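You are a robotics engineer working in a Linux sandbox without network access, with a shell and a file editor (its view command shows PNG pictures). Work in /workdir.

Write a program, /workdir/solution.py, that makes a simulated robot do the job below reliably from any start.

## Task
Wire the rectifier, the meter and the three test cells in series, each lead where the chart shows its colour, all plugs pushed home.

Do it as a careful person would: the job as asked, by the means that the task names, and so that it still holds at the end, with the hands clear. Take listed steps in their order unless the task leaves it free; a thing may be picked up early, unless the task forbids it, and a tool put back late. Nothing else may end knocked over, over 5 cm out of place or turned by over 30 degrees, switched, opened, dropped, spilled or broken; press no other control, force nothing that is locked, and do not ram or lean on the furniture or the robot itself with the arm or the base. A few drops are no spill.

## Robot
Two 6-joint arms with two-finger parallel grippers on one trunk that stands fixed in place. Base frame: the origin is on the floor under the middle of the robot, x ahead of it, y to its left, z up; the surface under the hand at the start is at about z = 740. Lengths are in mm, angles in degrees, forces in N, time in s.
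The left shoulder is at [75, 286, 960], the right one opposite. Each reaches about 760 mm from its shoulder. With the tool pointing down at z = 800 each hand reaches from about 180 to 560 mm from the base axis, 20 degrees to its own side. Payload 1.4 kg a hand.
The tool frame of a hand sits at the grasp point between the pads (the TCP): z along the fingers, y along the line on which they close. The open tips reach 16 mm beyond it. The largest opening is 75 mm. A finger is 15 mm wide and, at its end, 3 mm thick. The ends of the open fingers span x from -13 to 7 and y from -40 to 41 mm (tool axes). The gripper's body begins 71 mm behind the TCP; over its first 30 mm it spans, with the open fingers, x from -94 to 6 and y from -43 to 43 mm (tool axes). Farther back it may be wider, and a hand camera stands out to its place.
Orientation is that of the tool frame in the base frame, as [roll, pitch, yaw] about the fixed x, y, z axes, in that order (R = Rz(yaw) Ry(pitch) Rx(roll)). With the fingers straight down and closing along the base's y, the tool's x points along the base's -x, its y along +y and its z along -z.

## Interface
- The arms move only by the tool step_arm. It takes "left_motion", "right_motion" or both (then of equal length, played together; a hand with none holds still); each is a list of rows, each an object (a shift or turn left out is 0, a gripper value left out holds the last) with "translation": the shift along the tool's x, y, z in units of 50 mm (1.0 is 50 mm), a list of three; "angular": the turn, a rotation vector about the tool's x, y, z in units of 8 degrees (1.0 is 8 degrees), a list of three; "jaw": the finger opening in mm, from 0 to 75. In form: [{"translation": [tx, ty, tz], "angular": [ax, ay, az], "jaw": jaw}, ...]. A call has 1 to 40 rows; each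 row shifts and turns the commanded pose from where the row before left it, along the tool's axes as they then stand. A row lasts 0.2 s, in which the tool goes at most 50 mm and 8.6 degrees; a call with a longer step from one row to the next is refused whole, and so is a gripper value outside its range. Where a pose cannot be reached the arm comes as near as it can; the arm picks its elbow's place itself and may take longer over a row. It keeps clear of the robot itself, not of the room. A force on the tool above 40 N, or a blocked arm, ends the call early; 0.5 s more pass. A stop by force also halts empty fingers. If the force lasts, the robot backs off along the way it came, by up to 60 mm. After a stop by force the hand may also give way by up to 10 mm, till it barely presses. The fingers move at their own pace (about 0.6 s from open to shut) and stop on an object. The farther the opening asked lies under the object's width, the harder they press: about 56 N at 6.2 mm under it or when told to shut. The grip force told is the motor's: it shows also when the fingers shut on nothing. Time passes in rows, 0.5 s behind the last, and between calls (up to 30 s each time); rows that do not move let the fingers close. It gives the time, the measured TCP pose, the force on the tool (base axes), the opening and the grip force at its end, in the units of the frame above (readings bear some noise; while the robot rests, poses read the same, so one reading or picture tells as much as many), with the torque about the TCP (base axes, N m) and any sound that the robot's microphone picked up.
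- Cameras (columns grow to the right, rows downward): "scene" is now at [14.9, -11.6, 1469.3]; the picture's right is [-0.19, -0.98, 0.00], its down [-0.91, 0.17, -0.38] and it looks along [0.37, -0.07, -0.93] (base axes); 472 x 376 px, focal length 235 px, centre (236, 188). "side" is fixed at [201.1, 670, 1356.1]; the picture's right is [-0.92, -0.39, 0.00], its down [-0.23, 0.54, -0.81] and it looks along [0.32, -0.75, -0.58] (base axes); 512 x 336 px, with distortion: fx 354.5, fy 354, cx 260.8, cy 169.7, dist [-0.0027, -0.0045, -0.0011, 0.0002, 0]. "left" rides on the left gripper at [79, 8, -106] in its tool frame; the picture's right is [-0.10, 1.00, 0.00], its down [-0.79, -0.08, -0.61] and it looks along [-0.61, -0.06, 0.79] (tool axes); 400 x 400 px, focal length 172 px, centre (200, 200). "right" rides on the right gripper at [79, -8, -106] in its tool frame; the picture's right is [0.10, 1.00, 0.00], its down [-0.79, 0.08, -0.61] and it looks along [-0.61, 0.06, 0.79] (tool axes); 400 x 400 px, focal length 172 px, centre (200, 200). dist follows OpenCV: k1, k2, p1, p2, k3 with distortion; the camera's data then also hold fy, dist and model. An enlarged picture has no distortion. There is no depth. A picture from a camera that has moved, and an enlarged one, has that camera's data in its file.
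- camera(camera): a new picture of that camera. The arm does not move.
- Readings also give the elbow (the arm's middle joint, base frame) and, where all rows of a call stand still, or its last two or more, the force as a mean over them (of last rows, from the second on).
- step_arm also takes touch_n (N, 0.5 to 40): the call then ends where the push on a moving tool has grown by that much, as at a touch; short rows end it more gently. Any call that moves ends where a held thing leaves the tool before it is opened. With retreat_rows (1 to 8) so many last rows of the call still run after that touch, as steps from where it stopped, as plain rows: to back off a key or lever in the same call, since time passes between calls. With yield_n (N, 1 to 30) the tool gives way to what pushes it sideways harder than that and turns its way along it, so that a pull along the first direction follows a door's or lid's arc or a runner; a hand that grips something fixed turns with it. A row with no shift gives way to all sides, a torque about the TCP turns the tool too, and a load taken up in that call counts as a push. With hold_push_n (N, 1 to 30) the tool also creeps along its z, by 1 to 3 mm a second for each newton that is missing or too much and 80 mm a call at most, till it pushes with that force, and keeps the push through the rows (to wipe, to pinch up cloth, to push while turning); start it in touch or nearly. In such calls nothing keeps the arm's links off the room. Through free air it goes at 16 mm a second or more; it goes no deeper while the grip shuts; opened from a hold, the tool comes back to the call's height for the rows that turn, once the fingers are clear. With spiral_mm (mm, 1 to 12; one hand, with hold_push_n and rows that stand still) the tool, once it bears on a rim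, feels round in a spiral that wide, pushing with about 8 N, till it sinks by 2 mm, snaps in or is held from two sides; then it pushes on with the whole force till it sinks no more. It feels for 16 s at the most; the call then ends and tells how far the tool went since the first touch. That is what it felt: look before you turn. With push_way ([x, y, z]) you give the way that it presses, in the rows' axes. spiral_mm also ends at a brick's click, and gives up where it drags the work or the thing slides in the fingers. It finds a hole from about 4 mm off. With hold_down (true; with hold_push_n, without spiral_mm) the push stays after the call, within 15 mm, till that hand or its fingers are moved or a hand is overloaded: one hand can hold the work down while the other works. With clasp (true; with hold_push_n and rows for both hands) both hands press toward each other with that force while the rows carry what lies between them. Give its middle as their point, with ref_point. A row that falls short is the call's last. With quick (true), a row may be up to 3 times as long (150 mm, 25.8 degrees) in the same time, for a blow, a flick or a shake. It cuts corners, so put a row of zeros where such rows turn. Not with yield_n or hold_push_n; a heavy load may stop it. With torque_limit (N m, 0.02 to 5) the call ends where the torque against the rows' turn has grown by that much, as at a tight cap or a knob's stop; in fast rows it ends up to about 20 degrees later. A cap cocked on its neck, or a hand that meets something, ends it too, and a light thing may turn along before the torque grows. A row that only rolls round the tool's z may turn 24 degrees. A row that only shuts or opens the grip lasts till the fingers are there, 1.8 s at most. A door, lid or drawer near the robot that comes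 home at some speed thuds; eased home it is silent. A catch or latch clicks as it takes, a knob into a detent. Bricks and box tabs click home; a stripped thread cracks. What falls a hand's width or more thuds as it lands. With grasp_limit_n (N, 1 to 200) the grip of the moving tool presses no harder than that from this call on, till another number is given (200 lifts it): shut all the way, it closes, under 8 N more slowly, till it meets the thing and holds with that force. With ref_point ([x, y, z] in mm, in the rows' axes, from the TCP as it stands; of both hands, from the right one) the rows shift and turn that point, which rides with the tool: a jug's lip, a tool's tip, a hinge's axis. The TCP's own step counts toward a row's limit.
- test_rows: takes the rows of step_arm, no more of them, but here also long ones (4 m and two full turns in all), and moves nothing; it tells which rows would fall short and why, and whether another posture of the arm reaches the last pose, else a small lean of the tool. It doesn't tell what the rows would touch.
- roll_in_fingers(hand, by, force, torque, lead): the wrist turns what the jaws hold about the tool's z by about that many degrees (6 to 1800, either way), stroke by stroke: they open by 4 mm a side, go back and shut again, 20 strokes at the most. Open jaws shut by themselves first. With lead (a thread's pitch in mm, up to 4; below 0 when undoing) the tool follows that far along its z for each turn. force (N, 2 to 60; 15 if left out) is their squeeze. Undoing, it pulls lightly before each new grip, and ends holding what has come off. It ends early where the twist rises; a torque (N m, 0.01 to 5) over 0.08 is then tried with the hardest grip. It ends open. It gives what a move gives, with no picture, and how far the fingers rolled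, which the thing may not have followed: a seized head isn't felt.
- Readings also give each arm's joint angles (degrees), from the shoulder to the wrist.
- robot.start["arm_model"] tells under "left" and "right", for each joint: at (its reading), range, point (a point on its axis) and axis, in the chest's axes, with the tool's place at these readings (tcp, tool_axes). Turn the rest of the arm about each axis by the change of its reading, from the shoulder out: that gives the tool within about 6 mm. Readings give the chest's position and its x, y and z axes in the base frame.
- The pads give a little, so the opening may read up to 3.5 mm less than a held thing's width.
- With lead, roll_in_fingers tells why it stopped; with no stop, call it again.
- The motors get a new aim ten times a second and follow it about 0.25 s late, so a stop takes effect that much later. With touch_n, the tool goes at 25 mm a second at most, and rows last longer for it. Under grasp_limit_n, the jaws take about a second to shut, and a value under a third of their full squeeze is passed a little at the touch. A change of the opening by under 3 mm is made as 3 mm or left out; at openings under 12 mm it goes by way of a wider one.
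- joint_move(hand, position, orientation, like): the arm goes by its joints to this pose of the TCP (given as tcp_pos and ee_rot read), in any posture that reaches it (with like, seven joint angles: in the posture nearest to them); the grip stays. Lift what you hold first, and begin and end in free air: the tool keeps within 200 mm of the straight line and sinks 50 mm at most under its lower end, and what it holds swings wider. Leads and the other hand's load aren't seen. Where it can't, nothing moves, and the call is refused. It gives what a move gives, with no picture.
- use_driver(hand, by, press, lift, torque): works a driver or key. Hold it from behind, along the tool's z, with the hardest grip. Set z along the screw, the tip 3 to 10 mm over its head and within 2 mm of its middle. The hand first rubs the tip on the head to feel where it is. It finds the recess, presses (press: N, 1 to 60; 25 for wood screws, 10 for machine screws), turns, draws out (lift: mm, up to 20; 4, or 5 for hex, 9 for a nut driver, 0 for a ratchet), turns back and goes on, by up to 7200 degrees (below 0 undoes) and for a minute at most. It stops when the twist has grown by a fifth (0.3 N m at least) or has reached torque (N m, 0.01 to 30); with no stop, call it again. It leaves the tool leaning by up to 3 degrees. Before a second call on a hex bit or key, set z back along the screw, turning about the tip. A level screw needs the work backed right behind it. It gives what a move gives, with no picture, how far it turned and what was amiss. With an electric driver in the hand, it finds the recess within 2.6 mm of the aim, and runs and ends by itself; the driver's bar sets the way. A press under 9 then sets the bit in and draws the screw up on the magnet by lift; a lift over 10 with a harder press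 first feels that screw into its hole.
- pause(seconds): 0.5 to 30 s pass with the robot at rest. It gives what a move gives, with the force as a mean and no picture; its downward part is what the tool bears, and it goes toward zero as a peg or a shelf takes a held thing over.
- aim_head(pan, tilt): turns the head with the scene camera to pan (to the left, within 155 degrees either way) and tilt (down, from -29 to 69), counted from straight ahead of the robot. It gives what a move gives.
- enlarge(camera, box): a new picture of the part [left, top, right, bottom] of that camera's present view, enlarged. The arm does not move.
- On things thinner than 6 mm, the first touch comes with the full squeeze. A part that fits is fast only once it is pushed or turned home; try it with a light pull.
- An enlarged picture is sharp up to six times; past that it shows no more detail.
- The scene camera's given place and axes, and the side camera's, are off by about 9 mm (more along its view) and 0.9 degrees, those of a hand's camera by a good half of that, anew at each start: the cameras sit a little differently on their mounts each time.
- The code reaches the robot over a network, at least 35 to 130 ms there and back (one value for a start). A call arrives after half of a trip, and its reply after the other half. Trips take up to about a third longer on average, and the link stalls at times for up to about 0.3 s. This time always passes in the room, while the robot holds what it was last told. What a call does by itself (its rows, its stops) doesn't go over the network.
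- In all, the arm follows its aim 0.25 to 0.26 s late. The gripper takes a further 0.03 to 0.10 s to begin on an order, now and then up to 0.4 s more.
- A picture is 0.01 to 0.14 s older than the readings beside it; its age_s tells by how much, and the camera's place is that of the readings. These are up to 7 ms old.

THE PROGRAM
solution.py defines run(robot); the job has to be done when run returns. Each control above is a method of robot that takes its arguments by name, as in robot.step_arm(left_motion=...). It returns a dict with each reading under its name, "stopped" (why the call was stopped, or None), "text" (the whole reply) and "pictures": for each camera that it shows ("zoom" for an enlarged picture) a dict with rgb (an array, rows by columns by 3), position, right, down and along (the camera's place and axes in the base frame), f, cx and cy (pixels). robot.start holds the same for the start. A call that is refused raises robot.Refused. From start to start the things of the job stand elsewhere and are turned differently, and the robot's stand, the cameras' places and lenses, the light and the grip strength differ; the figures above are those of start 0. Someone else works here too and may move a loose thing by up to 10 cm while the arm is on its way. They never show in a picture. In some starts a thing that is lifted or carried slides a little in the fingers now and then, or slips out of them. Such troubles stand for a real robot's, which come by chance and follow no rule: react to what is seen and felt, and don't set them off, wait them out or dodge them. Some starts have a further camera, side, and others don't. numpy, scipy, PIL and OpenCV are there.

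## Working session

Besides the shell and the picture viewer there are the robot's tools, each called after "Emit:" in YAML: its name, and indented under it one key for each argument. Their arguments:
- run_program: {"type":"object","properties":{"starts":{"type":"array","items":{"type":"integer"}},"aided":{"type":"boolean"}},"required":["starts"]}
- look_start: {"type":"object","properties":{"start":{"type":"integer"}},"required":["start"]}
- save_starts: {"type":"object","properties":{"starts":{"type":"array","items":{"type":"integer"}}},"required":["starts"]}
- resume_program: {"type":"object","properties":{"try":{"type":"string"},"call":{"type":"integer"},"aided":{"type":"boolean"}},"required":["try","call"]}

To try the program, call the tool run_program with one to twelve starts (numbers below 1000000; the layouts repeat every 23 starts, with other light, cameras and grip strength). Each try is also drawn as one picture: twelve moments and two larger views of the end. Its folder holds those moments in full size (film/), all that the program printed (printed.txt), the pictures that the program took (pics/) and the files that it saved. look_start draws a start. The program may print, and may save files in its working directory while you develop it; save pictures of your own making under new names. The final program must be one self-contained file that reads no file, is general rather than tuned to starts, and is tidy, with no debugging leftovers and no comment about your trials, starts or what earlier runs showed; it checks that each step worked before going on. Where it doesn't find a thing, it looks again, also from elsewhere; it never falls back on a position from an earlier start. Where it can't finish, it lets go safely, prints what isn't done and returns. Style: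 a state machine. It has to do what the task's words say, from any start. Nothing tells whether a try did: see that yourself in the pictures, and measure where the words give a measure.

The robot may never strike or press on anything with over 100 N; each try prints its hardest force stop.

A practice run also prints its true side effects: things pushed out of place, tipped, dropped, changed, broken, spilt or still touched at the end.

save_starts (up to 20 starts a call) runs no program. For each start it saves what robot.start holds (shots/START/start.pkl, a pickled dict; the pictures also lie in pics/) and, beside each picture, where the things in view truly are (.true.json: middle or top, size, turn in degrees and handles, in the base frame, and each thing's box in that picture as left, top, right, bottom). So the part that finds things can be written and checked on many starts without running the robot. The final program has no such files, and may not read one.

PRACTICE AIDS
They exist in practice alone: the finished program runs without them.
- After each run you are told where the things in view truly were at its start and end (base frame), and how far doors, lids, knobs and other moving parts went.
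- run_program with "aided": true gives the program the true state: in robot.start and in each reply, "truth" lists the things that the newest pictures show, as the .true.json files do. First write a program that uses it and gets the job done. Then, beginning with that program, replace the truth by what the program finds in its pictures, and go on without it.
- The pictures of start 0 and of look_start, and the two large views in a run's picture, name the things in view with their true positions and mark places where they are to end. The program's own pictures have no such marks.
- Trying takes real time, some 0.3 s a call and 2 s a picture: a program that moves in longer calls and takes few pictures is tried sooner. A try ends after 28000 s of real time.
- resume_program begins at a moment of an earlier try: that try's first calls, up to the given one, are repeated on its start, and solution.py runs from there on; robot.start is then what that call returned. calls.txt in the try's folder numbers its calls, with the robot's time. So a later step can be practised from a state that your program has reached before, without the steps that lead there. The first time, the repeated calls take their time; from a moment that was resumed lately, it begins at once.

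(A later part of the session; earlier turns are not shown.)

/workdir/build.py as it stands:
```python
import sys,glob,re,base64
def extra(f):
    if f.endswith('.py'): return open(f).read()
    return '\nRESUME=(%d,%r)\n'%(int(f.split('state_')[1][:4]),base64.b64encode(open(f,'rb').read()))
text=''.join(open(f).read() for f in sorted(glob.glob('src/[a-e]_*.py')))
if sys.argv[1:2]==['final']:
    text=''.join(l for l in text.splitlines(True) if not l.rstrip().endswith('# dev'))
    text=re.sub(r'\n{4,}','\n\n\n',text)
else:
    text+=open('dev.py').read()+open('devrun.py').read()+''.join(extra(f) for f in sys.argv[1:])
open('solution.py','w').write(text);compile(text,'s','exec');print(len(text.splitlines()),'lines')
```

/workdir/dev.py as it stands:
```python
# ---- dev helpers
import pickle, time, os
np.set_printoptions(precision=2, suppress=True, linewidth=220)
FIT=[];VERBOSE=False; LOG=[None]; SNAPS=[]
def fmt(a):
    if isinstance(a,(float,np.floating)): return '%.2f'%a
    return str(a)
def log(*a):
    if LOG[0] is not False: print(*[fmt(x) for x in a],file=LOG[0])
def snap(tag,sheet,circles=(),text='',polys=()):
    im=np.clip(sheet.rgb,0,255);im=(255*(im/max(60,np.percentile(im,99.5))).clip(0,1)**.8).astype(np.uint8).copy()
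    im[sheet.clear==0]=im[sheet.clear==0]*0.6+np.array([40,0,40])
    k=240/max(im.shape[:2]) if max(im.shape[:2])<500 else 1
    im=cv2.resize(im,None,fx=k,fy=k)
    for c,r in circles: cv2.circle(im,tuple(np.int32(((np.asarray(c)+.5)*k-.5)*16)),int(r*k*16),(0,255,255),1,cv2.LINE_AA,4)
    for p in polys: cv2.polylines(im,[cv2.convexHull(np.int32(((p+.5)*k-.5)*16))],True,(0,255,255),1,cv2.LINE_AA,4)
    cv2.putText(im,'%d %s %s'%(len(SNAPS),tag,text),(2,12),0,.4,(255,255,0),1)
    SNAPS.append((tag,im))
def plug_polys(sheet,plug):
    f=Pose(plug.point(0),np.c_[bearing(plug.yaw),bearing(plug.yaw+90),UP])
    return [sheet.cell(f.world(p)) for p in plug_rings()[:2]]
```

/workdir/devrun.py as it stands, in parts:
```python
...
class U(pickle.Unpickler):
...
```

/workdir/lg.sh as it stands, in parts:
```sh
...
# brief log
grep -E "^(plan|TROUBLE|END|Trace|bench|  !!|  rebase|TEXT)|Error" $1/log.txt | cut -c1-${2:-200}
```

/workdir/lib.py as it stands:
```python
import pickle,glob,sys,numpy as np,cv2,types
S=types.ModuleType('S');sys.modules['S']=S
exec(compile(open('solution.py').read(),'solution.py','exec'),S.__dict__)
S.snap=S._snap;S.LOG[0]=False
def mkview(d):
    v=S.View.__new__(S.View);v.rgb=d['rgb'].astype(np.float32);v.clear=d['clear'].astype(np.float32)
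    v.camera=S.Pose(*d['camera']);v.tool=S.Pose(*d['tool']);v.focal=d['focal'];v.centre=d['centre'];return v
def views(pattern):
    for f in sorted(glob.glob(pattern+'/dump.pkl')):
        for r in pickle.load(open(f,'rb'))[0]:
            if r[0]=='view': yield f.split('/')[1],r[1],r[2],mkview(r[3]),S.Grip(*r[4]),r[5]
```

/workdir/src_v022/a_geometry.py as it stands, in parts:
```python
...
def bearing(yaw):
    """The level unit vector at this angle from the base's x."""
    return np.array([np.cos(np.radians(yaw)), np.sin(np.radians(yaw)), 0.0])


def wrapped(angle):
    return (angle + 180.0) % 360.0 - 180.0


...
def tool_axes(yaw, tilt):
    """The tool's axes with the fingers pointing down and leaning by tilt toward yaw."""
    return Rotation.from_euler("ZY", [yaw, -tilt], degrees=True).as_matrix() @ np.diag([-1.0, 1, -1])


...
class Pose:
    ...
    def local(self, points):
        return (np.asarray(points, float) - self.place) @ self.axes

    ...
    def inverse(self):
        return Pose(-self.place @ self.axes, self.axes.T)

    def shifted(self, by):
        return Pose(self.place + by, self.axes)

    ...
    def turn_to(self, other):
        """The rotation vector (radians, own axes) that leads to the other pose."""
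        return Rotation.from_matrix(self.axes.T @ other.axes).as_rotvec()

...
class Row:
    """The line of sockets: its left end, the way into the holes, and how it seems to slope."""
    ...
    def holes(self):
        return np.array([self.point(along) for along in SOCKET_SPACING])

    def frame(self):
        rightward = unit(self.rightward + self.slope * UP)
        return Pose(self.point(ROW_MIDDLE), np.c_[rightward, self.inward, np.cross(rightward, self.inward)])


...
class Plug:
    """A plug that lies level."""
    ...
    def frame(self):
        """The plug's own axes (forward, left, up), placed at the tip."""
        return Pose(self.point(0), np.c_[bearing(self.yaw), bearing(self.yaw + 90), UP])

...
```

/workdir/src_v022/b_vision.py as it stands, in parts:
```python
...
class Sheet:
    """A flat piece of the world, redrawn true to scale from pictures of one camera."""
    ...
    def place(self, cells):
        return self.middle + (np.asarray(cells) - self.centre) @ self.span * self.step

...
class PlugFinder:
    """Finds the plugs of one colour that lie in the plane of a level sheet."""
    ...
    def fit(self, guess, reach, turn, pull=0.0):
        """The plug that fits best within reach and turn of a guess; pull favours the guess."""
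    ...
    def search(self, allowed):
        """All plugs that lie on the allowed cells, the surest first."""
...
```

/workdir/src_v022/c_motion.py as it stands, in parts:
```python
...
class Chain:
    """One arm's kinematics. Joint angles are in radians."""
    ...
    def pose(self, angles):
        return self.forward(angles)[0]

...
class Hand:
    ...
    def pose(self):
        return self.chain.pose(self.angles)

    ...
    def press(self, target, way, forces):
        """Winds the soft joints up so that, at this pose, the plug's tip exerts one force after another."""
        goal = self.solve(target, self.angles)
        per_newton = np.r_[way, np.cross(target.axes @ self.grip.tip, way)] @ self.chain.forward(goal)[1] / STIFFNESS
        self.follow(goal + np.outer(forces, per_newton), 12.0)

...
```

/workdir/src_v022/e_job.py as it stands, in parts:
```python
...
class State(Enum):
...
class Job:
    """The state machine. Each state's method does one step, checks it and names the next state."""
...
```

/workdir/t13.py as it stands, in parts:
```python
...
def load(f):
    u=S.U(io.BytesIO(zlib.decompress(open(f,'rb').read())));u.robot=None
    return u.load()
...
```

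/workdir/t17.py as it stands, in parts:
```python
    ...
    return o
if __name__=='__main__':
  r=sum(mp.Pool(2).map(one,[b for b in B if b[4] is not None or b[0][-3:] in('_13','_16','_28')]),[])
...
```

View /workdir/v/a.png

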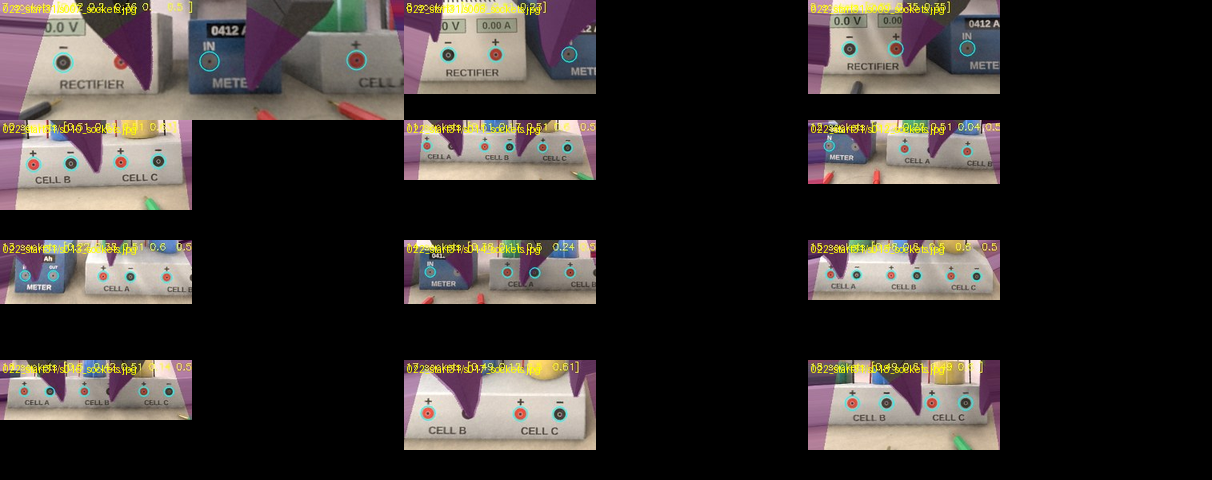

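```bash
cd /workdir && cat > t18.py <<'E'
from lib import *
import io,zlib,json,re
from scipy.optimize import least_squares
from scipy.spatial.transform import Rotation as Ro
def data():
    out=[]
    for d in sorted(glob.glob('runs/02[12]_*')):
        D,am,T=pickle.load(open(d+'/dump.pkl','rb'))
        m=re.search(r'^row \[[ \d]+\] \[ *([\d.]+) +([\d.]+)',open(d+'/log.txt').read(),re.M);hx,hy=map(float,m.groups())
        if d.endswith('31'): hx=492
        row=S.Row(np.array([492. if hx<512 or d.endswith('35') else 542.,35+50*round((hy-35)/50),780]),0.)
        for name in('left','right'):
            ch=S.Chain(am[name],S.Pose(np.array([0.2,0,960.]),np.eye(3)))
            s=[r[2:] for r in D if r[0]=='sight' and r[1]==name][:9];fl=[r[2] for r in D if r[0]=='floor' and r[1]==name]
            out.append((d[5:],name,ch,row,s,fl))
    return out
def tool(ch,q,x):
    t=ch.pose(q+np.radians(x[:6]))
    return S.Pose(t.place+t.axes@x[6:9]+x[12:15],t.axes@Ro.from_rotvec(np.radians(x[9:12])).as_matrix())
def res(x,ch,row,s):
    H=row.holes()
    return np.vstack([np.cross(rays@Ro.from_rotvec(np.radians(x[15:18])).as_matrix().T,tool(ch,q,x).local(H[f])-c) for q,c,f,rays in s])
J=[1.2,1.2,1.5,4,3,3];Z=[0]*3
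M={'joints':J+Z*4,'tool':Z*2+[8]*3+[4]*3+Z*2,'j+toolT':J+[10]*3+Z*3,'j+baseT':J+Z*2+[10]*3+Z,'j+toolR':J+Z+[4]*3+Z*2,'j+camR':J+Z*3+[3]*3,'all':J+[8]*3+[4]*3+[5]*3+[1]*3}
if __name__=='__main__':
  for d,name,ch,row,s,fl in data():
    o=[]
    for k,sp in M.items():
        sp=np.array(sp,float);i=sp>0
        def full(z): x=np.zeros(18);x[i]=z*sp[i];return x
        f=least_squares(lambda z:np.r_[res(full(z),ch,row,s).ravel(),z],np.zeros(i.sum()),loss='soft_l1',f_scale=1.5)
        r=np.linalg.norm(res(full(f.x),ch,row,s),axis=1);o.append('%s %.2f/%.0f'%(k,np.median(r),(f.x**2).sum()))
        if k in('tool','j+toolR'): o.append(str(np.round(full(f.x)[i],1)).replace('  ',' '))
    print(d[4:],name[0],*o)
E
python3 t18.py | cut -c1-290 | sed 's/  */ /g'
```

```text
start0 l joints 1.40/1 tool 1.62/0 [-1.4 2.7 -1.4 -1. 0.9 0.9] j+toolT 0.75/1 j+baseT 0.55/2 j+toolR 1.12/2 [-0.9 -0.5 0.5 0.4 -0.7 2.1 -0.9 -0.7 3.8] j+camR 1.03/1 all 0.48/5
start0 r joints 1.89/3 tool 6.58/1 [ 5.7 -4.4 -0.7 1.8 2.4 -1.2] j+toolT 2.02/3 j+baseT 1.04/4 j+toolR 1.86/42 [ -2.3 0.3 -0.1 2.4 -0.9 14. 1.9 -0.8 -16. ] j+camR 1.96/13 all 0.60/11
start1 l joints 1.60/10 tool 3.79/2 [ 6.2 3.9 6. -2.8 2. 0.5] j+toolT 0.80/11 j+baseT 0.53/8 j+toolR 1.22/9 [-2.4 1.2 -1.5 3.2 -2.7 2.3 -1.4 -0.5 4.3] j+camR 1.28/9 all 0.37/8
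start1 r joints 3.80/10 tool 11.96/4 [ 8.6 2.3 10.7 3.6 1.6 -0.4] j+toolT 2.30/8 j+baseT 0.67/7 j+toolR 3.67/79 [ -2.8 2. -2.1 5.2 -0.9 18.7 1.1 -1.6 -21.3] j+camR 3.84/20 all 0.55/16
start3 l joints 2.82/5 tool 3.49/1 [-2.5 -1.5 -6.7 2.5 -1.8 0.3] j+toolT 1.96/3 j+baseT 0.42/8 j+toolR 1.85/41 [ 1.3 -1.2 1.2 -2. -1.2 -14.7 -0.2 -0.9 -14.8] j+camR 1.85/11 all 0.36/14
start3 r joints 3.71/5 tool 4.68/2 [-4.9 -2.4 -8.1 -1.8 -1. 2.3] j+toolT 2.31/3 j+baseT 0.70/7 j+toolR 3.65/15 [ 0.5 -1.8 1.8 -2.5 -1.1 -6.5 0.7 0.6 9.3] j+camR 3.45/7 all 0.73/13
start9 l joints 0.98/4 tool 3.28/1 [ 4.3 2.6 2.4 1.3 1.9 -0.6] j+toolT 0.73/4 j+baseT 0.51/4 j+toolR 0.90/5 [-1.9 0.2 -0.1 1.2 -4. -0.3 -1.2 0. 0.5] j+camR 0.88/4 all 0.35/6
start9 r joints 2.44/12 tool 7.32/5 [12. -7.6 7.8 1.1 3. 1. ] j+toolT 1.65/11 j+baseT 0.70/8 j+toolR 2.43/61 [ -3.3 1.8 -1.6 4.5 -2.5 16.5 1.6 -0.7 -16.8] j+camR 2.37/24 all 0.54/22
start25 l joints 1.33/4 tool 2.43/1 [ 3. 2.6 4.8 -2.2 1.3 1.8] j+toolT 0.67/6 j+baseT 0.52/5 j+toolR 1.16/9 [-1.4 0.9 -1.2 2.4 -1.2 4.6 -1.1 -0.8 7.2] j+camR 1.18/6 all 0.55/5
start25 r joints 2.12/5 tool 5.64/3 [ 7.6 -7. 0.5 -1.3 1.5 -3.2] j+toolT 1.53/5 j+baseT 0.63/4 j+toolR 1.86/18 [ -2.1 0.8 -1.2 3.3 -2.3 6.6 0.9 -0.9 -10.8] j+camR 2.04/8 all 0.57/7
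start27 l joints 3.80/36 tool 1.61/43 [ 7.9 -49.4 2.2 -0.9 -4.7 6.5] j+toolT 1.36/43 j+baseT 0.58/31 j+toolR 2.14/311 [ 3.1 1.7 -1. 0.1 0.8 40.1 -0.1 -3.2 44.4] j+camR 1.53/75 all 0.76/35
start27 r joints 7.42/37 tool 4.31/38 [ -1.6 -48. -6. 1.5 3.8 -0.8] j+toolT 2.19/22 j+baseT 0.59/26 j+toolR 3.58/285 [ -2.6 -0.1 -0.1 2. -1. -40.7 1.3 2.7 39. ] j+camR 2.63/108 all 0.63/79
start28 l joints 1.59/2 tool 1.62/1 [ 1. 2.5 -0.5 0.5 0.4 3. ] j+toolT 0.79/3 j+baseT 0.56/4 j+toolR 1.11/1 [-0.8 -0.2 0.4 0.1 -1.7 -1.7 -0.5 -1.1 1.9] j+camR 0.91/2 all 0.34/7
start28 r joints 1.81/3 tool 5.14/0 [3.3 1.7 2.8 0.1 0.8 0.2] j+toolT 1.07/3 j+baseT 0.78/2 j+toolR 1.41/10 [-1.8 0.6 -0.8 2.2 -2.5 5.3 0.5 -1.2 -6.9] j+camR 1.47/5 all 0.72/3
start29 l joints 0.59/1 tool 0.90/0 [ 1.7 3.1 1.4 -1.4 0.6 -0.7] j+toolT 0.53/1 j+baseT 0.57/1 j+toolR 0.57/1 [-0.5 0.5 -0.6 1.3 0.3 2. -0.3 -0.2 1.4] j+camR 0.61/1 all 0.55/1
start29 r joints 1.32/2 tool 2.55/1 [ 3. 2.2 -1. 0.6 1.1 2.1] j+toolT 0.88/2 j+baseT 0.71/2 j+toolR 0.99/1 [-0.7 0.3 -0.7 1.8 -1.4 1.4 0.9 -0.1 -0.1] j+camR 1.08/2 all 0.63/4
start30 l joints 2.69/9 tool 6.16/3 [ 5.8 4.5 10.1 -2.3 2.9 -1.8] j+toolT 1.27/7 j+baseT 0.82/6 j+toolR 2.03/46 [-3. 1.4 -1.6 4.1 -1.9 14.5 -0.8 0.2 14.3] j+camR 2.27/18 all 0.44/12
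start30 r joints 2.61/2 tool 3.42/1 [-4.5 -0.8 -3.4 -0.4 -1.8 1.7] j+toolT 1.52/2 j+baseT 0.61/3 j+toolR 2.32/9 [ 1.2 -0.9 0.8 -1.5 1.1 -5. -0.4 -0.9 7.6] j+camR 2.34/5 all 0.46/5
start31 l joints 5.25/14 tool 7.23/6 [ -8.2 -4.8 -15. 2.5 -3.5 -1.3] j+toolT 3.71/14 j+baseT 0.58/12 j+toolR 3.39/99 [ 3.9 -1.4 1.6 -4. 2.7 -20.5 1.7 -1.1 -24.3] j+camR 3.15/38 all 0.58/29
start31 r joints 1.97/6 tool 6.54/1 [ 5.7 -4.2 0.9 0.3 2. -0.2] j+toolT 1.34/7 j+baseT 0.55/6 j+toolR 1.78/24 [ -2.7 0.6 -0.7 2.8 -2.8 9. 1.6 -1.2 -10.8] j+camR 1.84/10 all 0.36/9
start33 l joints 3.68/5 tool 3.22/3 [ -4.3 -1.2 -12.2 1.4 -2.3 2.3] j+toolT 2.27/5 j+baseT 0.86/5 j+toolR 2.49/69 [ 2.4 -1.4 1.1 -2.1 0.8 -19.4 0.1 -0.7 -18.4] j+camR 2.30/19 all 0.82/12
start33 r joints 1.86/1 tool 2.41/1 [ 3.3 -1.3 -1.7 1.6 0.3 1.2] j+toolT 0.86/6 j+baseT 0.67/5 j+toolR 1.13/4 [-0.9 0. -0.2 1.5 -0.6 4.1 1.6 -1.5 -3.4] j+camR 0.98/3 all 0.31/3
start34 l joints 3.21/6 tool 3.27/2 [-2.3 1.3 -6.6 3. -1.8 -1. ] j+toolT 2.08/3 j+baseT 0.54/5 j+toolR 2.50/38 [ 0.8 -1.2 1.2 -1.8 -1.4 -13.7 0.8 -0.9 -15. ] j+camR 2.57/12 all 0.41/11
start34 r joints 2.07/4 tool 4.14/2 [ 5.7 -3.6 4.9 1.6 1.4 -2.1] j+toolT 1.33/4 j+baseT 0.68/3 j+toolR 1.45/44 [ -1.9 0.9 -0.7 2.8 -0.7 14.2 0.5 -1.3 -17. ] j+camR 1.50/11 all 0.52/6
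start35 l joints 1.18/0 tool 1.65/0 [ 0.3 0.7 -0.3 0.9 0.2 0.1] j+toolT 0.72/1 j+baseT 0.30/2 j+toolR 0.91/3 [-0.3 -0.3 0.5 -0.7 -1.6 -4. -0.8 -0.2 -3.6] j+camR 0.73/1 all 0.32/3
start35 r joints 1.81/1 tool 4.93/0 [ 4.7 -1.7 -0.1 -0. 0.5 0.8] j+toolT 0.99/2 j+baseT 0.52/2 j+toolR 1.56/9 [-1.4 0.3 -0.2 1.6 -1.3 6.3 0.8 -1.2 -6.3] j+camR 1.44/3 all 0.53/3
start36 l joints 1.49/2 tool 1.48/1 [ 0.9 2. -0.9 -1.3 0.6 2.4] j+toolT 0.85/3 j+baseT 0.59/4 j+toolR 1.22/3 [-0.8 -0.2 0.1 1. -1. 1.9 -1.1 -1.2 4.9] j+camR 0.99/1 all 0.60/6
start36 r joints 1.58/4 tool 1.36/2 [-2.1 -0. -4.5 -0.4 -1. 4.7] j+toolT 1.28/4 j+baseT 0.66/6 j+toolR 1.56/2 [ 0. -0.9 1. -0.8 0.1 0.3 -0.2 -1.3 4.3] j+camR 1.56/2 all 0.44/6
start37 l joints 1.35/8 tool 2.80/3 [6.3 3.4 3.2 0.2 1.2 4.8] j+toolT 0.64/10 j+baseT 0.36/9 j+toolR 0.94/7 [-1.9 0.7 -0.7 1.7 -3.9 -0.5 -1.3 -0.7 5.7] j+camR 0.88/7 all 0.40/8
start37 r joints 1.24/0 tool 1.08/0 [-1.3 -0.6 -1.7 0.1 -0. -0.1] j+toolT 0.93/0 j+baseT 0.82/1 j+toolR 1.06/0 [-0. -0.2 0. 0.1 -0.2 -1.5 0.4 -0.3 1.3] j+camR 1.08/0 all 0.66/2
start38 l joints 3.08/3 tool 2.85/1 [-3.1 0.5 -7.3 0.8 -1. -0.8] j+toolT 2.09/3 j+baseT 0.53/5 j+toolR 2.39/29 [ 1.3 -0.9 0.8 -1.3 0.4 -11.9 0.2 -0.7 -13.4] j+camR 2.36/8 all 0.47/11
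start38 r joints 1.11/0 tool 1.53/0 [ 2.1 -1.2 -0.6 1.1 0.4 -0.7] j+toolT 0.68/2 j+baseT 0.52/2 j+toolR 0.89/3 [-0.4 0.2 -0.2 0.9 0.1 3.3 0.9 -0.7 -4.1] j+camR 0.79/1 all 0.54/2
```

```bash
cd /workdir; sed -i "s/        if d.endswith('31'): hx=492/        if d.endswith('31'): hx=492\n        if d.endswith('27'): hy=185/" t18.py; cat > t19.py <<'E'
from t18 import *
R=[];X=[]
for d,name,ch,row,s,fl in data():
    sp=np.array(J+Z*2+[15]*3+[0.0]*3,float);i=sp>0
    def full(z): x=np.zeros(18);x[i]=z*sp[i];return x
    f=least_squares(lambda z:np.r_[2*res(full(z),ch,row,s).ravel(),z],np.zeros(i.sum()),loss='soft_l1',f_scale=1.5);x=full(f.x)
    sd=1 if name=='left' else -1
    qs=[ch.rest]+[ch.inverse(S.Pose(np.array(p,float),S.tool_axes(0,t)),ch.rest) for p,t in(([400,sd*200,800],0),([450,sd*200,780],38))]
    e=[tool(ch,q,x).place-ch.pose(q).place for q in qs];R.append(e);X.append(x)
    print(d[4:],name[0],x[:6],x[12:15],*e,'floor',np.array([tool(ch,q,x).place[2]-16.3 for q in fl[:5]]))
print(np.mean(R,0),np.std(R,0),np.sqrt(np.mean(np.square(X),0)))
E
python3 t19.py | sed -e 's/  */ /g' -E -e 's/([0-9]\.[0-9])[0-9]/\1/g' | cut -c1-200
```

```text
start0 l [-0.1 0.7 0.8 -0.1 0.2 -0.7] [ 5.1 -1.5 10.5 ] [4.6 1.1 3.4] [-1. 1.9 3.6] [-1.8 2.5 2.2] floor [742.8 743.3 743.3 742.5 744.7]
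start0 r [ 0.3 0.6 0.7 2.3 0.9 -0.2] [14.6 -0.6 7.1] [ 4.4 -7.8 2.8] [-1.0 -5.6 3.2] [-1.1 -6.1 -4.2] floor [741.4 741.9 740.5 741.3 740.8]
start1 l [-0.4 2.1 -0.3 2.8 -1.5 -0.2] [15.6 3.4 12.0] [7.9 7.6 5.2] [-0.1 5.4 3.7] [ 0.2 6.4 -5.8] floor [747.6 742.5 742.0 743.1 743.9]
start1 r [ 0.3 1.4 -0.2 4.4 0.7 -0.6] [20.2 0.2 6.0] [ 3.9 -4.7 4.4] [-0.2 -5.9 2.6] [ 0.6 -6.4 -9.7] floor [743.8 741.8 743.6 740.8 741.4]
start3 l [-0.1 1.7 0.3 -3.9 -1.2 -1.0] [-9.0 2.4 19.1] [6.7 7.4 7.1] [-0.9 -1.4 4.9] [-3.3 -0.9 12.8] floor [749.0 743.9 744.9 744.3]
start3 r [-0.1 1.5 -0.0 -3.1 -0.9 2.3] [-10.4 -5.0 15.2] [1.4 5.3 6.8] [-1.9 1.1 4.5] [-3.7 0.9 11.2] floor [744.8 742.9 745.1 742.8 742.9]
start9 l [-0.7 1.2 0.1 0.9 -2.9 0.0] [6.3 5.2 8.7] [1.3 2.5 4.5] [-2.3 3.3 2.8] [-2.4 4.4 -2.3] floor [741.4 741.0 741. 742.2 741.3]
start9 r [-0.1 1.5 0.0 4.4 -0.6 1.9] [21.2 -2.9 6.9] [ 7.4 -12.1 2.8] [-1.1 -6.2 2.4] [ -0.4 -7.3 -10.9] floor [742.4 740.5 741.3 740.7 739.8]
start25 l [-0.4 1.8 -0.7 2.2 -0.2 -1.7] [ 7.8 -1.7 9.8] [4.3 3.5 5.5] [-0.7 3.8 3.5] [ 0.0 4.5 -2.7] floor [743.7 742.5 742.3 741.9 741.7]
start25 r [-0.2 0.7 0.3 2.5 -0.9 -2.7] [13.6 -0.1 6.7] [ 2.7 -5.9 4.8 ] [-1.0 -4.9 4.0] [-0.5 -5.7 -4.3] floor [742.0 741.6 742.0 741.5 742.8]
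start27 l [ 0.7 0.9 -0.3 -0.1 1.0 -5.6] [-0.1 -1.6 7.9] [0.9 0.4 4.2 ] [0.0 1.2 3.6] [-0.2 0.6 4.3] floor [743.9 741.9 742.0 741.8]
start27 r [-0.0 1.3 0.4 0.3 0.5 -1.1] [ 7.0 2.1 12.4] [ 5.1 -0.9 5.1] [-0.3 -2.4 3.7] [-0.9 -3.0 1.3 ] floor [745.8 746.7 747.6]
start28 l [-0.1 1.1 0.7 -0.5 -1.2 -3.0] [ 5.3 0.4 13.4] [6.8 0.2 5.1] [-0.4 1.6 4.4 ] [-1.4 2.4 3.3] floor [744.5 744.3 744.2 743.5 743.8]
start28 r [-0.7 0.8 0.1 1.4 -1.6 -0.6] [8.6 0.4 6.9] [2.5 0.1 4.3] [-0.3 -1.9 3.3 ] [-0.1 -3.0 -2.2] floor [742.5 741.9 741.6 741.7 741.9]
start29 l [-0.4 0.7 -0.5 1.2 0.4 0.7] [ 1.4 -1.4 3.2 ] [2.1 2.3 1.6] [-1.3 2.7 1.1] [-0.7 3.1 -1.7] floor [741.4 741.5 741.4 741.4 742.0]
start29 r [ 0.2 1.0 -0.3 1.3 -0.5 1.9] [ 5.1 -4.9 6.7] [ 1.2 -2.2 5.0] [-1.7 -1.9 2.7] [-1.2 -1.8 -1.3] floor [742.1 740.5 741.0 741.1 741.1]
start30 l [ 0.1 0.5 0.6 3.5 -1.0 2.3] [21.7 4.4 3.1 ] [5.0 7.3 1.6] [1.0 3.7 1.8] [ 1.5 4.4 -9.4] floor [741.1 740.6 739.8 740.4 739.6]
start30 r [ 0.1 0.9 -0.1 -2.3 0.5 1.8] [-7.8 -0.5 8.8] [2.4 5.0 3.5 ] [0.3 1.9 2.1] [-0.8 2.0 8. ] floor [744.3 742.4 742.0 744.0 743.2]
start31 l [ 0.2 1.0 0.9 -7.3 1.0 0.9] [-21.3 1.1 15.7] [ 2.2 15.8 4.3] [ 0.0 -3.8 2.3] [-4.7 -3.6 19.7] floor []
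start31 r [-0.2 1.7 0.2 1.9 -0.8 0.1] [13.8 -2.0 11.8] [ 6.2 -5.0 4.3] [-0.8 -4.8 3.1] [-0.9 -5.7 -4.4] floor []
start33 l [ 0.4 0.8 0.2 -3.8 0.4 -2.2] [-11.3 2.6 13.7] [ 1.6 -4.3 5.7] [-0.1 -0.2 5.1] [-2.4 -0.4 14.4 ] floor [743.6 741.8 742.2 743.5 742.8]
start33 r [0.2 1.8 0.1 0.5 0.8 1.5] [ 8.0 -1.4 15.6] [ 7.1 -2.5 6.6] [-0.1 -3.7 4.7] [-0.6 -4.1 1.8] floor [743.4 747.5 743.2 744.1 744.1]
start34 l [-0.3 1.1 0.4 -3.4 -2.1 0.7] [-8.0 5.8 14.3] [ 2.3 -4.6 6.5] [-1. -0.9 4.3] [-3.0 -0.4 10.7] floor [746.0 745.9 745.1 744.2 744.1]
start34 r [-0.1 0.4 0.6 2.4 0.0 -1.7] [13.4 3.1 4.9] [2.3 6.9 2.8] [-0.8 -3.3 2.8] [-0.5 -4.1 -4.8] floor [743.2 743.0 742.0 742.0 741.3]
start35 l [ 0.3 1.0 0.5 -1.1 -1.0 0.2] [ 3.7 4.1 10.2] [ 2.6 -1.9 2.1] [ 1.0 -0.2 1.8 ] [-0.0 -0.1 2.7] floor [744.7 743.1 741.5 741.6 742.0]
start35 r [-0.1 0.8 0.4 1.0 -0.3 0.8] [ 9.2 -1.1 6.7] [ 3.5 -0.3 3.2] [-0.1 -2.7 1.7] [-0.3 -3.3 -2.6] floor [743.2 742.7 743.1 741.1 742. ]
start36 l [-0.1 1.2 0.4 0.2 0.1 -2.2] [ 5.4 -2.7 13.5] [4.3 0.9 5.6] [-1.5 2.0 5.2] [-2.2 2.6 2.9] floor [743.4 744.2 744.5 743.4 743.7]
start36 r [-0.1 1.2 0.4 -1.9 -0.0 4.6] [-2.4 -1.5 14.2] [4.7 4.5 5.8 ] [-0.1 1.4 4.0] [-1.6 0.9 7.6] floor [745.4 745.0 743.1 743.3 743.5]
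start37 l [-0.8 1.8 -0.1 1.4 -2.8 -5.1] [ 9.5 -0.6 12.9] [ 7.6 -2.7 5.9] [-0.8 2.7 4.5] [-0.7 3.9 -1.8] floor [743.8 743.4 743.9 743.4 746.0]
start37 r [ 0.0 0.9 -0.1 -0.4 0.0 -0.1 ] [-0.5 -1.3 7.3] [2.0 0.1 3.7] [-0.3 -1.0 2.2] [-0.6 -1.0 2.8] floor [741.5 741.7 741.3 741.6 741.2]
start38 l [ 0.2 1.3 0.5 -3.1 0.3 0.9] [-6.4 2.7 15.9 ] [ 3.2 -4.3 4.9] [-1.3 0.0 4.1] [-3.5 0.2 10.5] floor [746.6 745.0 742.2 744.5 743.1]
start38 r [ 0.4 1.0 0.1 0.4 0.9 -0.0] [ 5.6 -0.5 8.1] [ 4.3 -2.1 2.7] [ 0.0 -2.3 1.9] [-0.3 -2.3 0.1] floor [742.9 742.3 741.0 741.5 741.7]
[[ 3.9 0.3 4.4]
 [-0.6 -0.6 3.3]
 [-1.2 -0.6 1.5]] [[2.0 5.4 1.4]
 [0.7 3.1 1.0]
 [1.3 3.6 7.2]] [ 0.3 1.2 0.4 2.6 1.1 2.1 0. 0. 0. 0. 0. 0. 11.0 2.7 11.0 0. 0. 0. ]
```

```bash
cd /workdir && cat > t20.py <<'E'
from t18 import *
import multiprocessing as mp
def load(f):
    u=S.U(io.BytesIO(zlib.decompress(open(f,'rb').read())));u.robot=None
    return u.load()
def one(a):
    d,name,ch,row,s,fl=a
    st=sorted(glob.glob('runs/'+d+'/state_*PICK.pkl'))
    if not st: return []
    hand=[h for h in load(st[0]).hands if h.name==name][0]
    sp=np.array([.5,1.2,.7,4,2,3]+Z*2+[15]*3+[0.0]*3,float);i=sp>0
    def full(z): x=np.zeros(18);x[i]=z*sp[i];return x
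    f=least_squares(lambda z:np.r_[2*res(full(z),ch,row,s).ravel(),z],np.zeros(i.sum()),loss='soft_l1',f_scale=1.5);x=full(f.x)
    out=[];vs=[v for v in views('runs/'+d) if v[1]=='refind' and v[2]==name]
    for _,tag,_,v,g,T in vs:
        q=ch.inverse(v.tool,ch.rest)-hand.offsets;t=tool(ch,q,x);v.camera=t@v.tool.inverse()@v.camera
        ps=[p for p in T if p['name']==g.colour+' plug']
        if not ps: continue
        p=min(ps,key=lambda p:np.linalg.norm(np.array(p['centre'])-g.tip))
        if np.linalg.norm(np.array(p['centre'])-g.tip)>40: continue
        yaw=p['yaw']+90;plug=S.Plug(g.colour,np.r_[p['centre'][:2],745.5]-3*S.bearing(yaw),yaw)
        sheet=S.Sheet([v],plug.middle,S.bearing(yaw-90),-S.bearing(yaw),(70,110),.5)
        fd=S.PlugFinder(sheet,g.colour,.7).fit(plug,12,0)
        if fd.score>.6: out.append([t.place[2],*((fd.middle-plug.middle)@plug.frame.axes)[:2],S.wrapped(fd.yaw-yaw),*plug.middle[:2]*[1,hand.side],hand.side,p['centre'][2]])
    return out
if __name__=='__main__':
    r=mp.Pool(2).map(one,data());pickle.dump(r,open('v/t20.pkl','wb'))
    for o in r:
        if o: o=np.array(o);lo=o[o[:,0]<812];print(o[0,6],np.round(lo[:,1],1),np.round(lo[:,2],1))
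    A=np.array(sum(r,[]))
    for m in (A[:,0]>812,A[:,0]<812): print(A[m].mean(0),A[m].std(0))
E
time python3 t20.py | sed 's/  */ /g' | tail -22
```

```text
1.0 [6.8 1.5 1.4 1.7] [2.6 0.8 1.2 1.3]
-1.0 [7.2] [1.]
1.0 [4.2 4.6 3.8 3.1 2.8] [ 0.2 -1.7 -0.3 1.8 -0.6]
-1.0 [2.7 4.1 2.2 1.8 1.7 2. 2.7] [-0.5 1. 0.6 0.5 1.3 -0. 1.7]
1.0 [ 0.2 1.5 0.2 -1.7 3. 1.2] [ 1.3 1.1 -1.6 -1.5 -0.4 4.2]
-1.0 [ 3.8 -0.9 -0.1 0.2 1.1 0.6 0.3 5.4] [-1.7 -1. 0.7 -1.2 0.8 -1.9 -0.4 -3.9]
1.0 [3.5 0.1 0.2 3.2 1.5] [ 0.3 -0.8 -0.9 0.4 -0.3]
-1.0 [4.7 2.1 4.1 4.3 2.8 3.2 1.9] [-2.8 -0.4 -0.7 -0.8 1.9 1.7 0.4]
1.0 [5.7 1.8 2.3 8.1 3.1] [ 2.8 2.4 -0.5 1.1 -0.8]
-1.0 [ 4.7 8.4 6.2 4.6 6.4 10.6 5.4] [-2.4 1.3 -1.3 -1.4 -2.7 -1.9 -1.3]
1.0 [7.4 7.5 4.8 5. 4.8 4.1] [-0.7 0.6 -0.7 0.7 0. -0.2]
-1.0 [ 1.4 2.2 -0.5 -0.5 -0.4 3.6 -0.4 1.3] [-1.1 -2.5 0.7 -0.6 -0.1 1.1 -1.1 0.5]
1.0 [ 9.6 3.2 -0. 0.2 3.8] [ 5. 1.6 -0.4 0.9 -1.5]
-1.0 [ 5.3 3. 3.9 -0. 4.3 0.6 1.8 3.2] [ 2.7 -0.7 2.1 0.2 0.8 0.8 -1.1 -1.2]
1.0 [3.5 6.3 4.2 3.8 2.8] [ 1.3 -1.3 2.2 1.2 1.1]
-1.0 [4.4 4.4 1.5 2.1 2.9 1.4 4.8] [ 0.8 0.3 -0.4 -1.8 0.2 -1.7 -0.6]
1.0 [3.3 4.9 3.1 4.4 7.3] [-0.3 -1.4 -0.3 -0.5 -1. ]
-1.0 [ 0.2 -0.6 1.8 2.4 2.1 6. -0.2] [ 0.1 -0.6 -1.6 0.5 -2. -2.6 -1.4]
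1.0 [7.4 4.3 1. 4.2 1.1] [1.4 2.9 1.7 1.6 0.8]
-1.0 [4.6 2. 0.5 3.2 2.5 2.9 5.8] [ 0.1 -1.1 0.3 -2.3 1.8 -1.2 -2.2]
[828.07 2.2 -0.14 0.05 422.57 242.25 -0.17 746.01] [ 2.23 1.66 1.3 0.61 46.95 149.5 0.99 0.07]
[794.63 2.87 -0.1 0.02 422.61 241.92 -0.16 746.01] [ 2.04 2.32 1.59 0.53 46.89 149.38 0.99 0.07]
real	0m11.579s
user	0m18.540s
sys	0m1.432s
```

```bash
cd /workdir && cat > t21.py <<'E'
import re,glob,sys
for d in sorted(glob.glob('runs/'+sys.argv[1]+'*')):
    q=[];cur=None;out=[]
    for l in open(d+'/log.txt'):
        if l.startswith('plan'):
            w=l.split();m=re.search(r'-> \S+ (\S+)',l);q.append((w[1][0],w[2][:3],m.group(1)))
        if l.startswith('== SURVEY'): q=[]
        if l.startswith('== CARRY') and q: cur=[''.join(q.pop(0))];out.append(cur)
        n=lambda: [float(x) for x in re.findall(r'-?\d+\.?\d*',l[l.find('['):l.find(']')])]
        if l.startswith(' approach'): cur.append('| a%.0f'%n()[0])
        if l.startswith(' probe'): cur.append('p%.1f'%n()[0])
        if l.startswith(' push'): cur.append('P%.0f%s'%(n()[0],'*' if 'True' in l else ''))
        if l.startswith(' back'): cur.append('b%.0f'%n()[0])
    print(d[9:],' ;; '.join(' '.join(c) for c in out if len(c)>4 or len(c)==3),'| ok:',' '.join(c[1][3:]+'/'+c[2][1:]+'/'+c[3][1:-1] for c in out if len(c)==4))
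E
python3 t21.py 022
```

```text
start25 lbla0 | a3 p4.1 b-11 | a5 p7.3 P9 P9 P14* ;; rgre6 | a2 p4.9 P10 P15* ;; rgre5 | a4 p7.4 P8 P9 P15* ;; rblu8 | a3 p5.2 P10 P15* ;; rblu7 | a3 p8.2 P7 P8 P15* | ok: 4/7.5/13 4/7.7/13 4/7.8/13 3/7.7/13 2/8.8/14
start27 lbla0 | a6 p7.8 P8 P9 P14* ;; rbla9 | a4 p4.5 P7 P7 P10 ;; lred1 | a3 p4.0 b-11 | a-0 p1.3 b-10 | a4 p3.9 b-11 | a5 p7.5 P12* ;; lred2 | a4 p9.5 P10 P14* | ok: 
start28 rgre6 | a4 p3.7 b-10 | a2 p7.9 P13* ;; rblu7 | a5 p8.0 P10 P14* ;; rbla9 | a3 p3.5 b-11 | a3 p7.9 P14* | ok: 3/8.2/12 5/8.0/14 3/7.7/12 3/6.9/13 3/8.4/14 4/7.7/14 3/4.5/13
start29 rbla9 | a2 p4.2 P10 P11 P16* ;; rgre6 | a3 p7.9 P7 P8 P14* ;; rblu8 | a2 p9.4 P11 P15* ;; lred1 | a-3 p0.9 b-10 | a5 p8.6 P9 P9 P14* ;; lred2 | a2 p9.4 P9 P10 P16* ;; lyel3 | a1 p1.3 b-12 | a4 p9.7 P14* | ok: 0/6.6/12 3/7.5/13 3/8.1/13 2/7.5/12
start30 lyel3 | a1 p1.1 b-10 | a3 p7.8 P14* ;; rblu8 | a1 p4.8 P10 P10 P15* ;; rblu7 | a2 p6.3 P9 P13* ;; rgre5 | a-4 p4.9 P9 P9 P15* ;; rgre6 | a4 p6.0 P9 P13* | ok: 4/6.3/14 3/7.2/12 5/6.4/14 4/7.9/13 3/7.8/14
start31  | ok: 
start33 rgre6 | a3 p1.2 b-10 | a3 p7.3 P14* ;; rblu7 | a3 p4.8 P10 P14* ;; lred1 | a1 p1.1 b-10 | a4 p7.6 P9 P12 P14* ;; lyel3 | a3 p9.0 P11 P14* ;; ryel4 | a3 p1.7 b-12 | a5 p8.6 P13* ;; lbla0 | a1 p5.0 P9 P10 P15* | ok: 3/6.6/11 2/7.3/13 4/9.3/14 2/7.2/13
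start34 rbla9 | a2 p4.5 P11 P11 P17* ;; lyel3 | a0 p1.1 b-11 | a4 p6.7 P10 P10 P15* ;; ryel4 | a2 p1.4 b-10 | a4 p8.1 P9 P10 P16* ;; lred1 | a4 p6.3 P8 P13* | ok: 4/6.9/13 3/9.0/14 4/4.2/12 3/6.1/14 2/7.5/12 3/7.3/12
start35 rgre6 | a3 p6.6 P7 P9 P14* ;; rgre5 | a4 p7.7 P8 P9 P14* ;; rblu8 | a4 p9.3 P11 P15* | ok: -0/7.7/12 4/7.9/13 0/7.8/14 2/7.4/13 3/8.9/13 3/5.2/14 4/8.7/14
start36 rgre6 | a3 p8.3 P9 P9 P15* ;; lyel3 | a3 p0.8 b-10 | a3 p8.6 P14* ;; ryel4 | a2 p5.6 P10 P10 P17* | ok: 3/7.1/13 2/8.4/14 1/5.0/13 3/7.3/13 3/8.5/14 3/7.5/12 1/9.1/14
start37 rgre6 | a1 p9.4 P10 P10 P16* ;; rblu7 | a4 p7.4 P10 P14* ;; rblu8 | a2 p4.9 P10 P10 P15* ;; rbla9 | a3 p8.1 P12 P13* | ok: 4/8.1/13 4/8.2/13 3/4.9/13 4/7.2/13 3/7.1/12 2/9.1/14
start38 lbla0 | a3 p6.9 P7 P7 P14* ;; rbla9 | a3 p7.5 P9 P13* ;; rgre6 | a3 p5.6 P13 P15* ;; rblu7 | a3 p4.5 P9 P10 P15* ;; lyel3 | a3 p3.0 b-10 | a-1 p0.8 b-11 | a3 p2.2 b-11 | a4 p7.5 P12* ;; ryel4 | a5 p9.2 P11 P15* ;; lred1 | a4 p4.9 P10 P11 P15* | ok: 3/8.7/14 2/7.7/13 2/4.3/13
```

```bash
cd /workdir && for s in 38 25 35; do grep -E "^(== LINE_UP| push)" runs/022_start$s/log.txt | cut -c1-44 | head -9 | tr '\n' ' '; echo; done; cat > x_a.py <<'E'

def _push(self):
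    hand, inward = self.attempt.hand, self.row.inward
    seat = hand.pose.shifted(4 * inward)
    for force in (21,23,25,27,29):
        if hand.heard_snap: break
        hand.press(seat, inward, np.r_[np.linspace(8, force, 4), force])
        r=self.robot.last
        log(" top", force, hand.tip - self.attempt.touch, r[hand.name+'_ft_force'], r[hand.name+'_ft_torque'], np.degrees(seat.turn_to(hand.pose)), hand.heard_snap)
        hand.press(seat, inward, (8,0))
    return State.DONE
Job.push_home=_push
E
ls runs/022_start38/state_*LINE* | head -2; python3 build.py $(ls runs/022_start38/state_*LINE* | head -1) x_a.py
```

```text
== LINE_UP call 102 real 177 sim 119 snap 25  push 21.00 [6.74 1.54 2.02] 9.60 False  push 23.00 [6.76 0.97 2.  ] 9.60 False  push 23.00 [13.63  0.84  7.05] 9.60 True == LINE_UP call 124 real 263 sim 172 snap 27  push 21.00 [ 9.06 -0.18  0.24] 9.60 False  push 23.00 [12.97 -0.54  0.63] 9.60 True == LINE_UP call 182 real 437 sim 283 snap 35  push 21.00 [14.02 -0.59  1.07] 9.60 True 
== LINE_UP call 103 real 175 sim 114 snap 25 == LINE_UP call 113 real 202 sim 128 snap 27  push 21.00 [ 8.63 -0.97  0.5 ] 9.90 False  push 23.00 [ 9.13 -0.8   0.6 ] 9.90 False  push 23.00 [14.03 -1.14  3.36] 9.90 True == LINE_UP call 133 real 284 sim 176 snap 29  push 21.00 [13.24 -0.38  0.21] 9.90 True == LINE_UP call 195 real 462 sim 278 snap 39  push 21.00 [ 9.54 -0.11  0.14] 9.90 False 
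== LINE_UP call 113 real 182 sim 124 snap 25  push 21.00 [12.09 -0.13  2.83] 9.90 True == LINE_UP call 133 real 239 sim 156 snap 29  push 21.00 [12.89  0.9   1.62] 9.90 True == LINE_UP call 198 real 415 sim 258 snap 39  push 21.00 [6.98 0.41 0.67] 9.90 False  push 23.00 [ 9.16 -0.9   1.21] 9.90 False  push 23.00 [13.79 -1.    2.69] 9.90 True == LINE_UP call 235 real 511 sim 332 snap 44 
runs/022_start38/state_0102_LINE_UP.pkl
runs/022_start38/state_0124_LINE_UP.pkl
1587 lines
```

Emit:
resume_program:
  try: "022_start38"
  call: 102
  aided: true

```text
start 38: the program ran to its end; ended at 176 s after 24 calls; force stops 0; side effects: tc black lead a is still touched; tc black lead b is still touched; picture: runs/023_start38/film.png
truly, at the start (base frame, mm): red lead middle [311.0, 2.0, 743.0]; red plug middle [358.0, 78.0, 746.0], turned -58.0 degrees; red plug middle [401.0, 11.0, 746.0], turned -58.0 degrees; yellow lead middle [415.0, 73.0, 743.0]; yellow plug middle [495.0, 113.0, 746.0], turned -90.0 degrees; yellow plug middle [496.0, 33.0, 746.0], turned -90.0 degrees; green lead middle [406.0, -341.0, 743.0]; green plug middle [492.0, -316.0, 746.0], turned -100.0 degrees; green plug middle [478.0, -395.0, 746.0], turned -100.0 degrees; blue lead middle [348.0, -192.0, 743.0]; blue plug middle [405.0, -123.0, 746.0], turned -67.0 degrees; blue plug middle [437.0, -197.0, 746.0], turned -66.0 degrees; black lead middle [246.0, -67.0, 640.0]; black plug middle [376.0, -398.0, 746.0], turned -112.0 degrees; black plug middle [343.0, 271.0, 746.0], turned -69.0 degrees
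truly, at the end (base frame, mm): red lead middle [311.0, 2.0, 743.0]; red plug middle [358.0, 78.0, 746.0], turned -58.0 degrees; red plug middle [401.0, 11.0, 746.0], turned -58.0 degrees; yellow lead middle [415.0, 73.0, 743.0]; yellow plug middle [495.0, 113.0, 746.0], turned -90.0 degrees; yellow plug middle [496.0, 33.0, 746.0], turned -90.0 degrees; green lead middle [406.0, -341.0, 743.0]; green plug middle [492.0, -316.0, 746.0], turned -100.0 degrees; green plug middle [478.0, -395.0, 746.0], turned -100.0 degrees; blue lead middle [348.0, -192.0, 743.0]; blue plug middle [405.0, -123.0, 746.0], turned -67.0 degrees; blue plug middle [437.0, -197.0, 746.0], turned -66.0 degrees; black lead middle [283.0, -26.0, 714.0]; black plug middle [377.0, -399.0, 746.0], turned -111.0 degrees; black plug middle [524.0, 285.0, 781.0], turned -93.0 degrees
```

```bash
cd /workdir && grep -E "^( approach| probe| top|  !!| fit_grip| hole)" $(ls -d runs/* | tail -1)/log.txt | cut -c1-170
```

```text
 fit_grip [ 3.    0.   -1.32] tilt 38.67 39.57 score 0.84 | true-est [-11.9   7.9   0.2] dyaw 2 tilt 90 estpitch -1
 hole [ 0.11  4.09 -1.09] tip [-17.72   0.05 -13.7 ] | true-est [-11.9   7.9   0.2] dyaw 2 tilt 90 estpitch -1
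 hole [0.03 1.07 0.28] tip [-10.02   0.4   -0.76] | true-est [-11.7   7.6   0.8] dyaw 2 tilt 90 estpitch -0
 hole [0.   0.1  0.23] tip [-10.    -0.49  -0.47] | true-est [-11.8   7.4   0.3] dyaw 2 tilt 90 estpitch -0
 hole [-0.   -0.01  0.02] tip [-10.    -0.59  -0.7 ] | true-est [-11.8   7.4   0.3] dyaw 2 tilt 90 estpitch -0
 approach [ 3.19  0.07 -0.02]
 probe [ 6.8  -1.78  2.91] 9.60
  !! left [] stopped in row 18 (left hand): the arm was blocked; the commanded pose is now the measured one
 top 21 [ 5.48 -0.82  1.91] [-1.6, -1.1, 0.2] [0.06, 0.23, -0.03] [-0.2  1.   0. ] False
  !! left [] stopped in row 20 (left hand): the arm was blocked; the commanded pose is now the measured one
 top 23 [ 6.18 -1.16  2.41] [-1.4, -0.8, -2.3] [0.11, 0.09, 0.06] [-0.06  0.9   0.32] False
  !! left [] stopped in row 22 (left hand): the arm was blocked; the commanded pose is now the measured one
 top 25 [ 5.98 -1.58  2.7 ] [-1.3, -1.0, -1.8] [0.1, 0.1, 0.09] [0.14 0.8  0.32] False
  !! left [] stopped in row 21 (left hand): the arm was blocked; the commanded pose is now the measured one
 top 27 [ 6.34 -0.25  2.98] [-2.8, -0.7, -1.0] [0.03, 0.12, -0.01] [0.15 0.6  0.09] False
  !! left [] stopped in row 22 (left hand): the arm was blocked; the commanded pose is now the measured one
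 top 29 [ 5.71 -0.79  3.18] [-1.6, -0.3, -1.9] [0.11, 0.09, 0.04] [-0.16  0.7   0.32] False
```

```bash
cd /workdir && cat > t22.py <<'E'
from t18 import *
F=[]
for d,name,ch,row,s,fl in data():
    sp=np.array([.5,1.2,.7,4,2,3]+Z*2+[15]*3+[0.0]*3,float);i=sp>0
    def full(z): x=np.zeros(18);x[i]=z*sp[i];return x
    f=least_squares(lambda z:np.r_[2*res(full(z),ch,row,s).ravel(),z],np.zeros(i.sum()),loss='soft_l1',f_scale=1.5);F.append((1 if name=='left' else -1,ch,full(f.x)))
def E(p):
    o=[]
    for sd,ch,x in F:
        q=ch.inverse(S.Pose(np.array([p[0],sd*p[1],p[2]]),S.tool_axes(sd*p[4],p[3])),ch.rest);o.append((tool(ch,q,x).place-ch.pose(q).place)*[1,sd,1])
    return np.array(o)
f=least_squares(lambda p:(E(p)-E(p).mean(0)).ravel(),[400,250,800,0,0.],x_scale=[50,50,50,10,10],diff_step=1e-3)
for p in (f.x,[400,286,800,0,0],[400,250,800,0,0],[400,150,800,0,0]): print(np.array(p),E(p).mean(0),E(p).std(0))
X=np.array([x for _,_,x in F]);print(X.mean(0)[:6],X.std(0)[:6])
E
python3 t22.py
```

```text
[441.87 284.52 796.7   -1.6    0.95] [-0.63  0.9   2.72] [0.96 0.84 0.95]
[400 286 800   0   0] [-0.65  0.87  3.59] [0.95 0.84 1.1 ]
[400 250 800   0   0] [-0.67  1.36  3.54] [0.84 1.34 1.1 ]
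[400 150 800   0   0] [-0.47  2.63  3.  ] [0.85 3.64 1.08]
[-0.06  1.19  0.19  0.14 -0.37 -0.26] [0.34 0.42 0.39 2.63 1.07 2.11]
```

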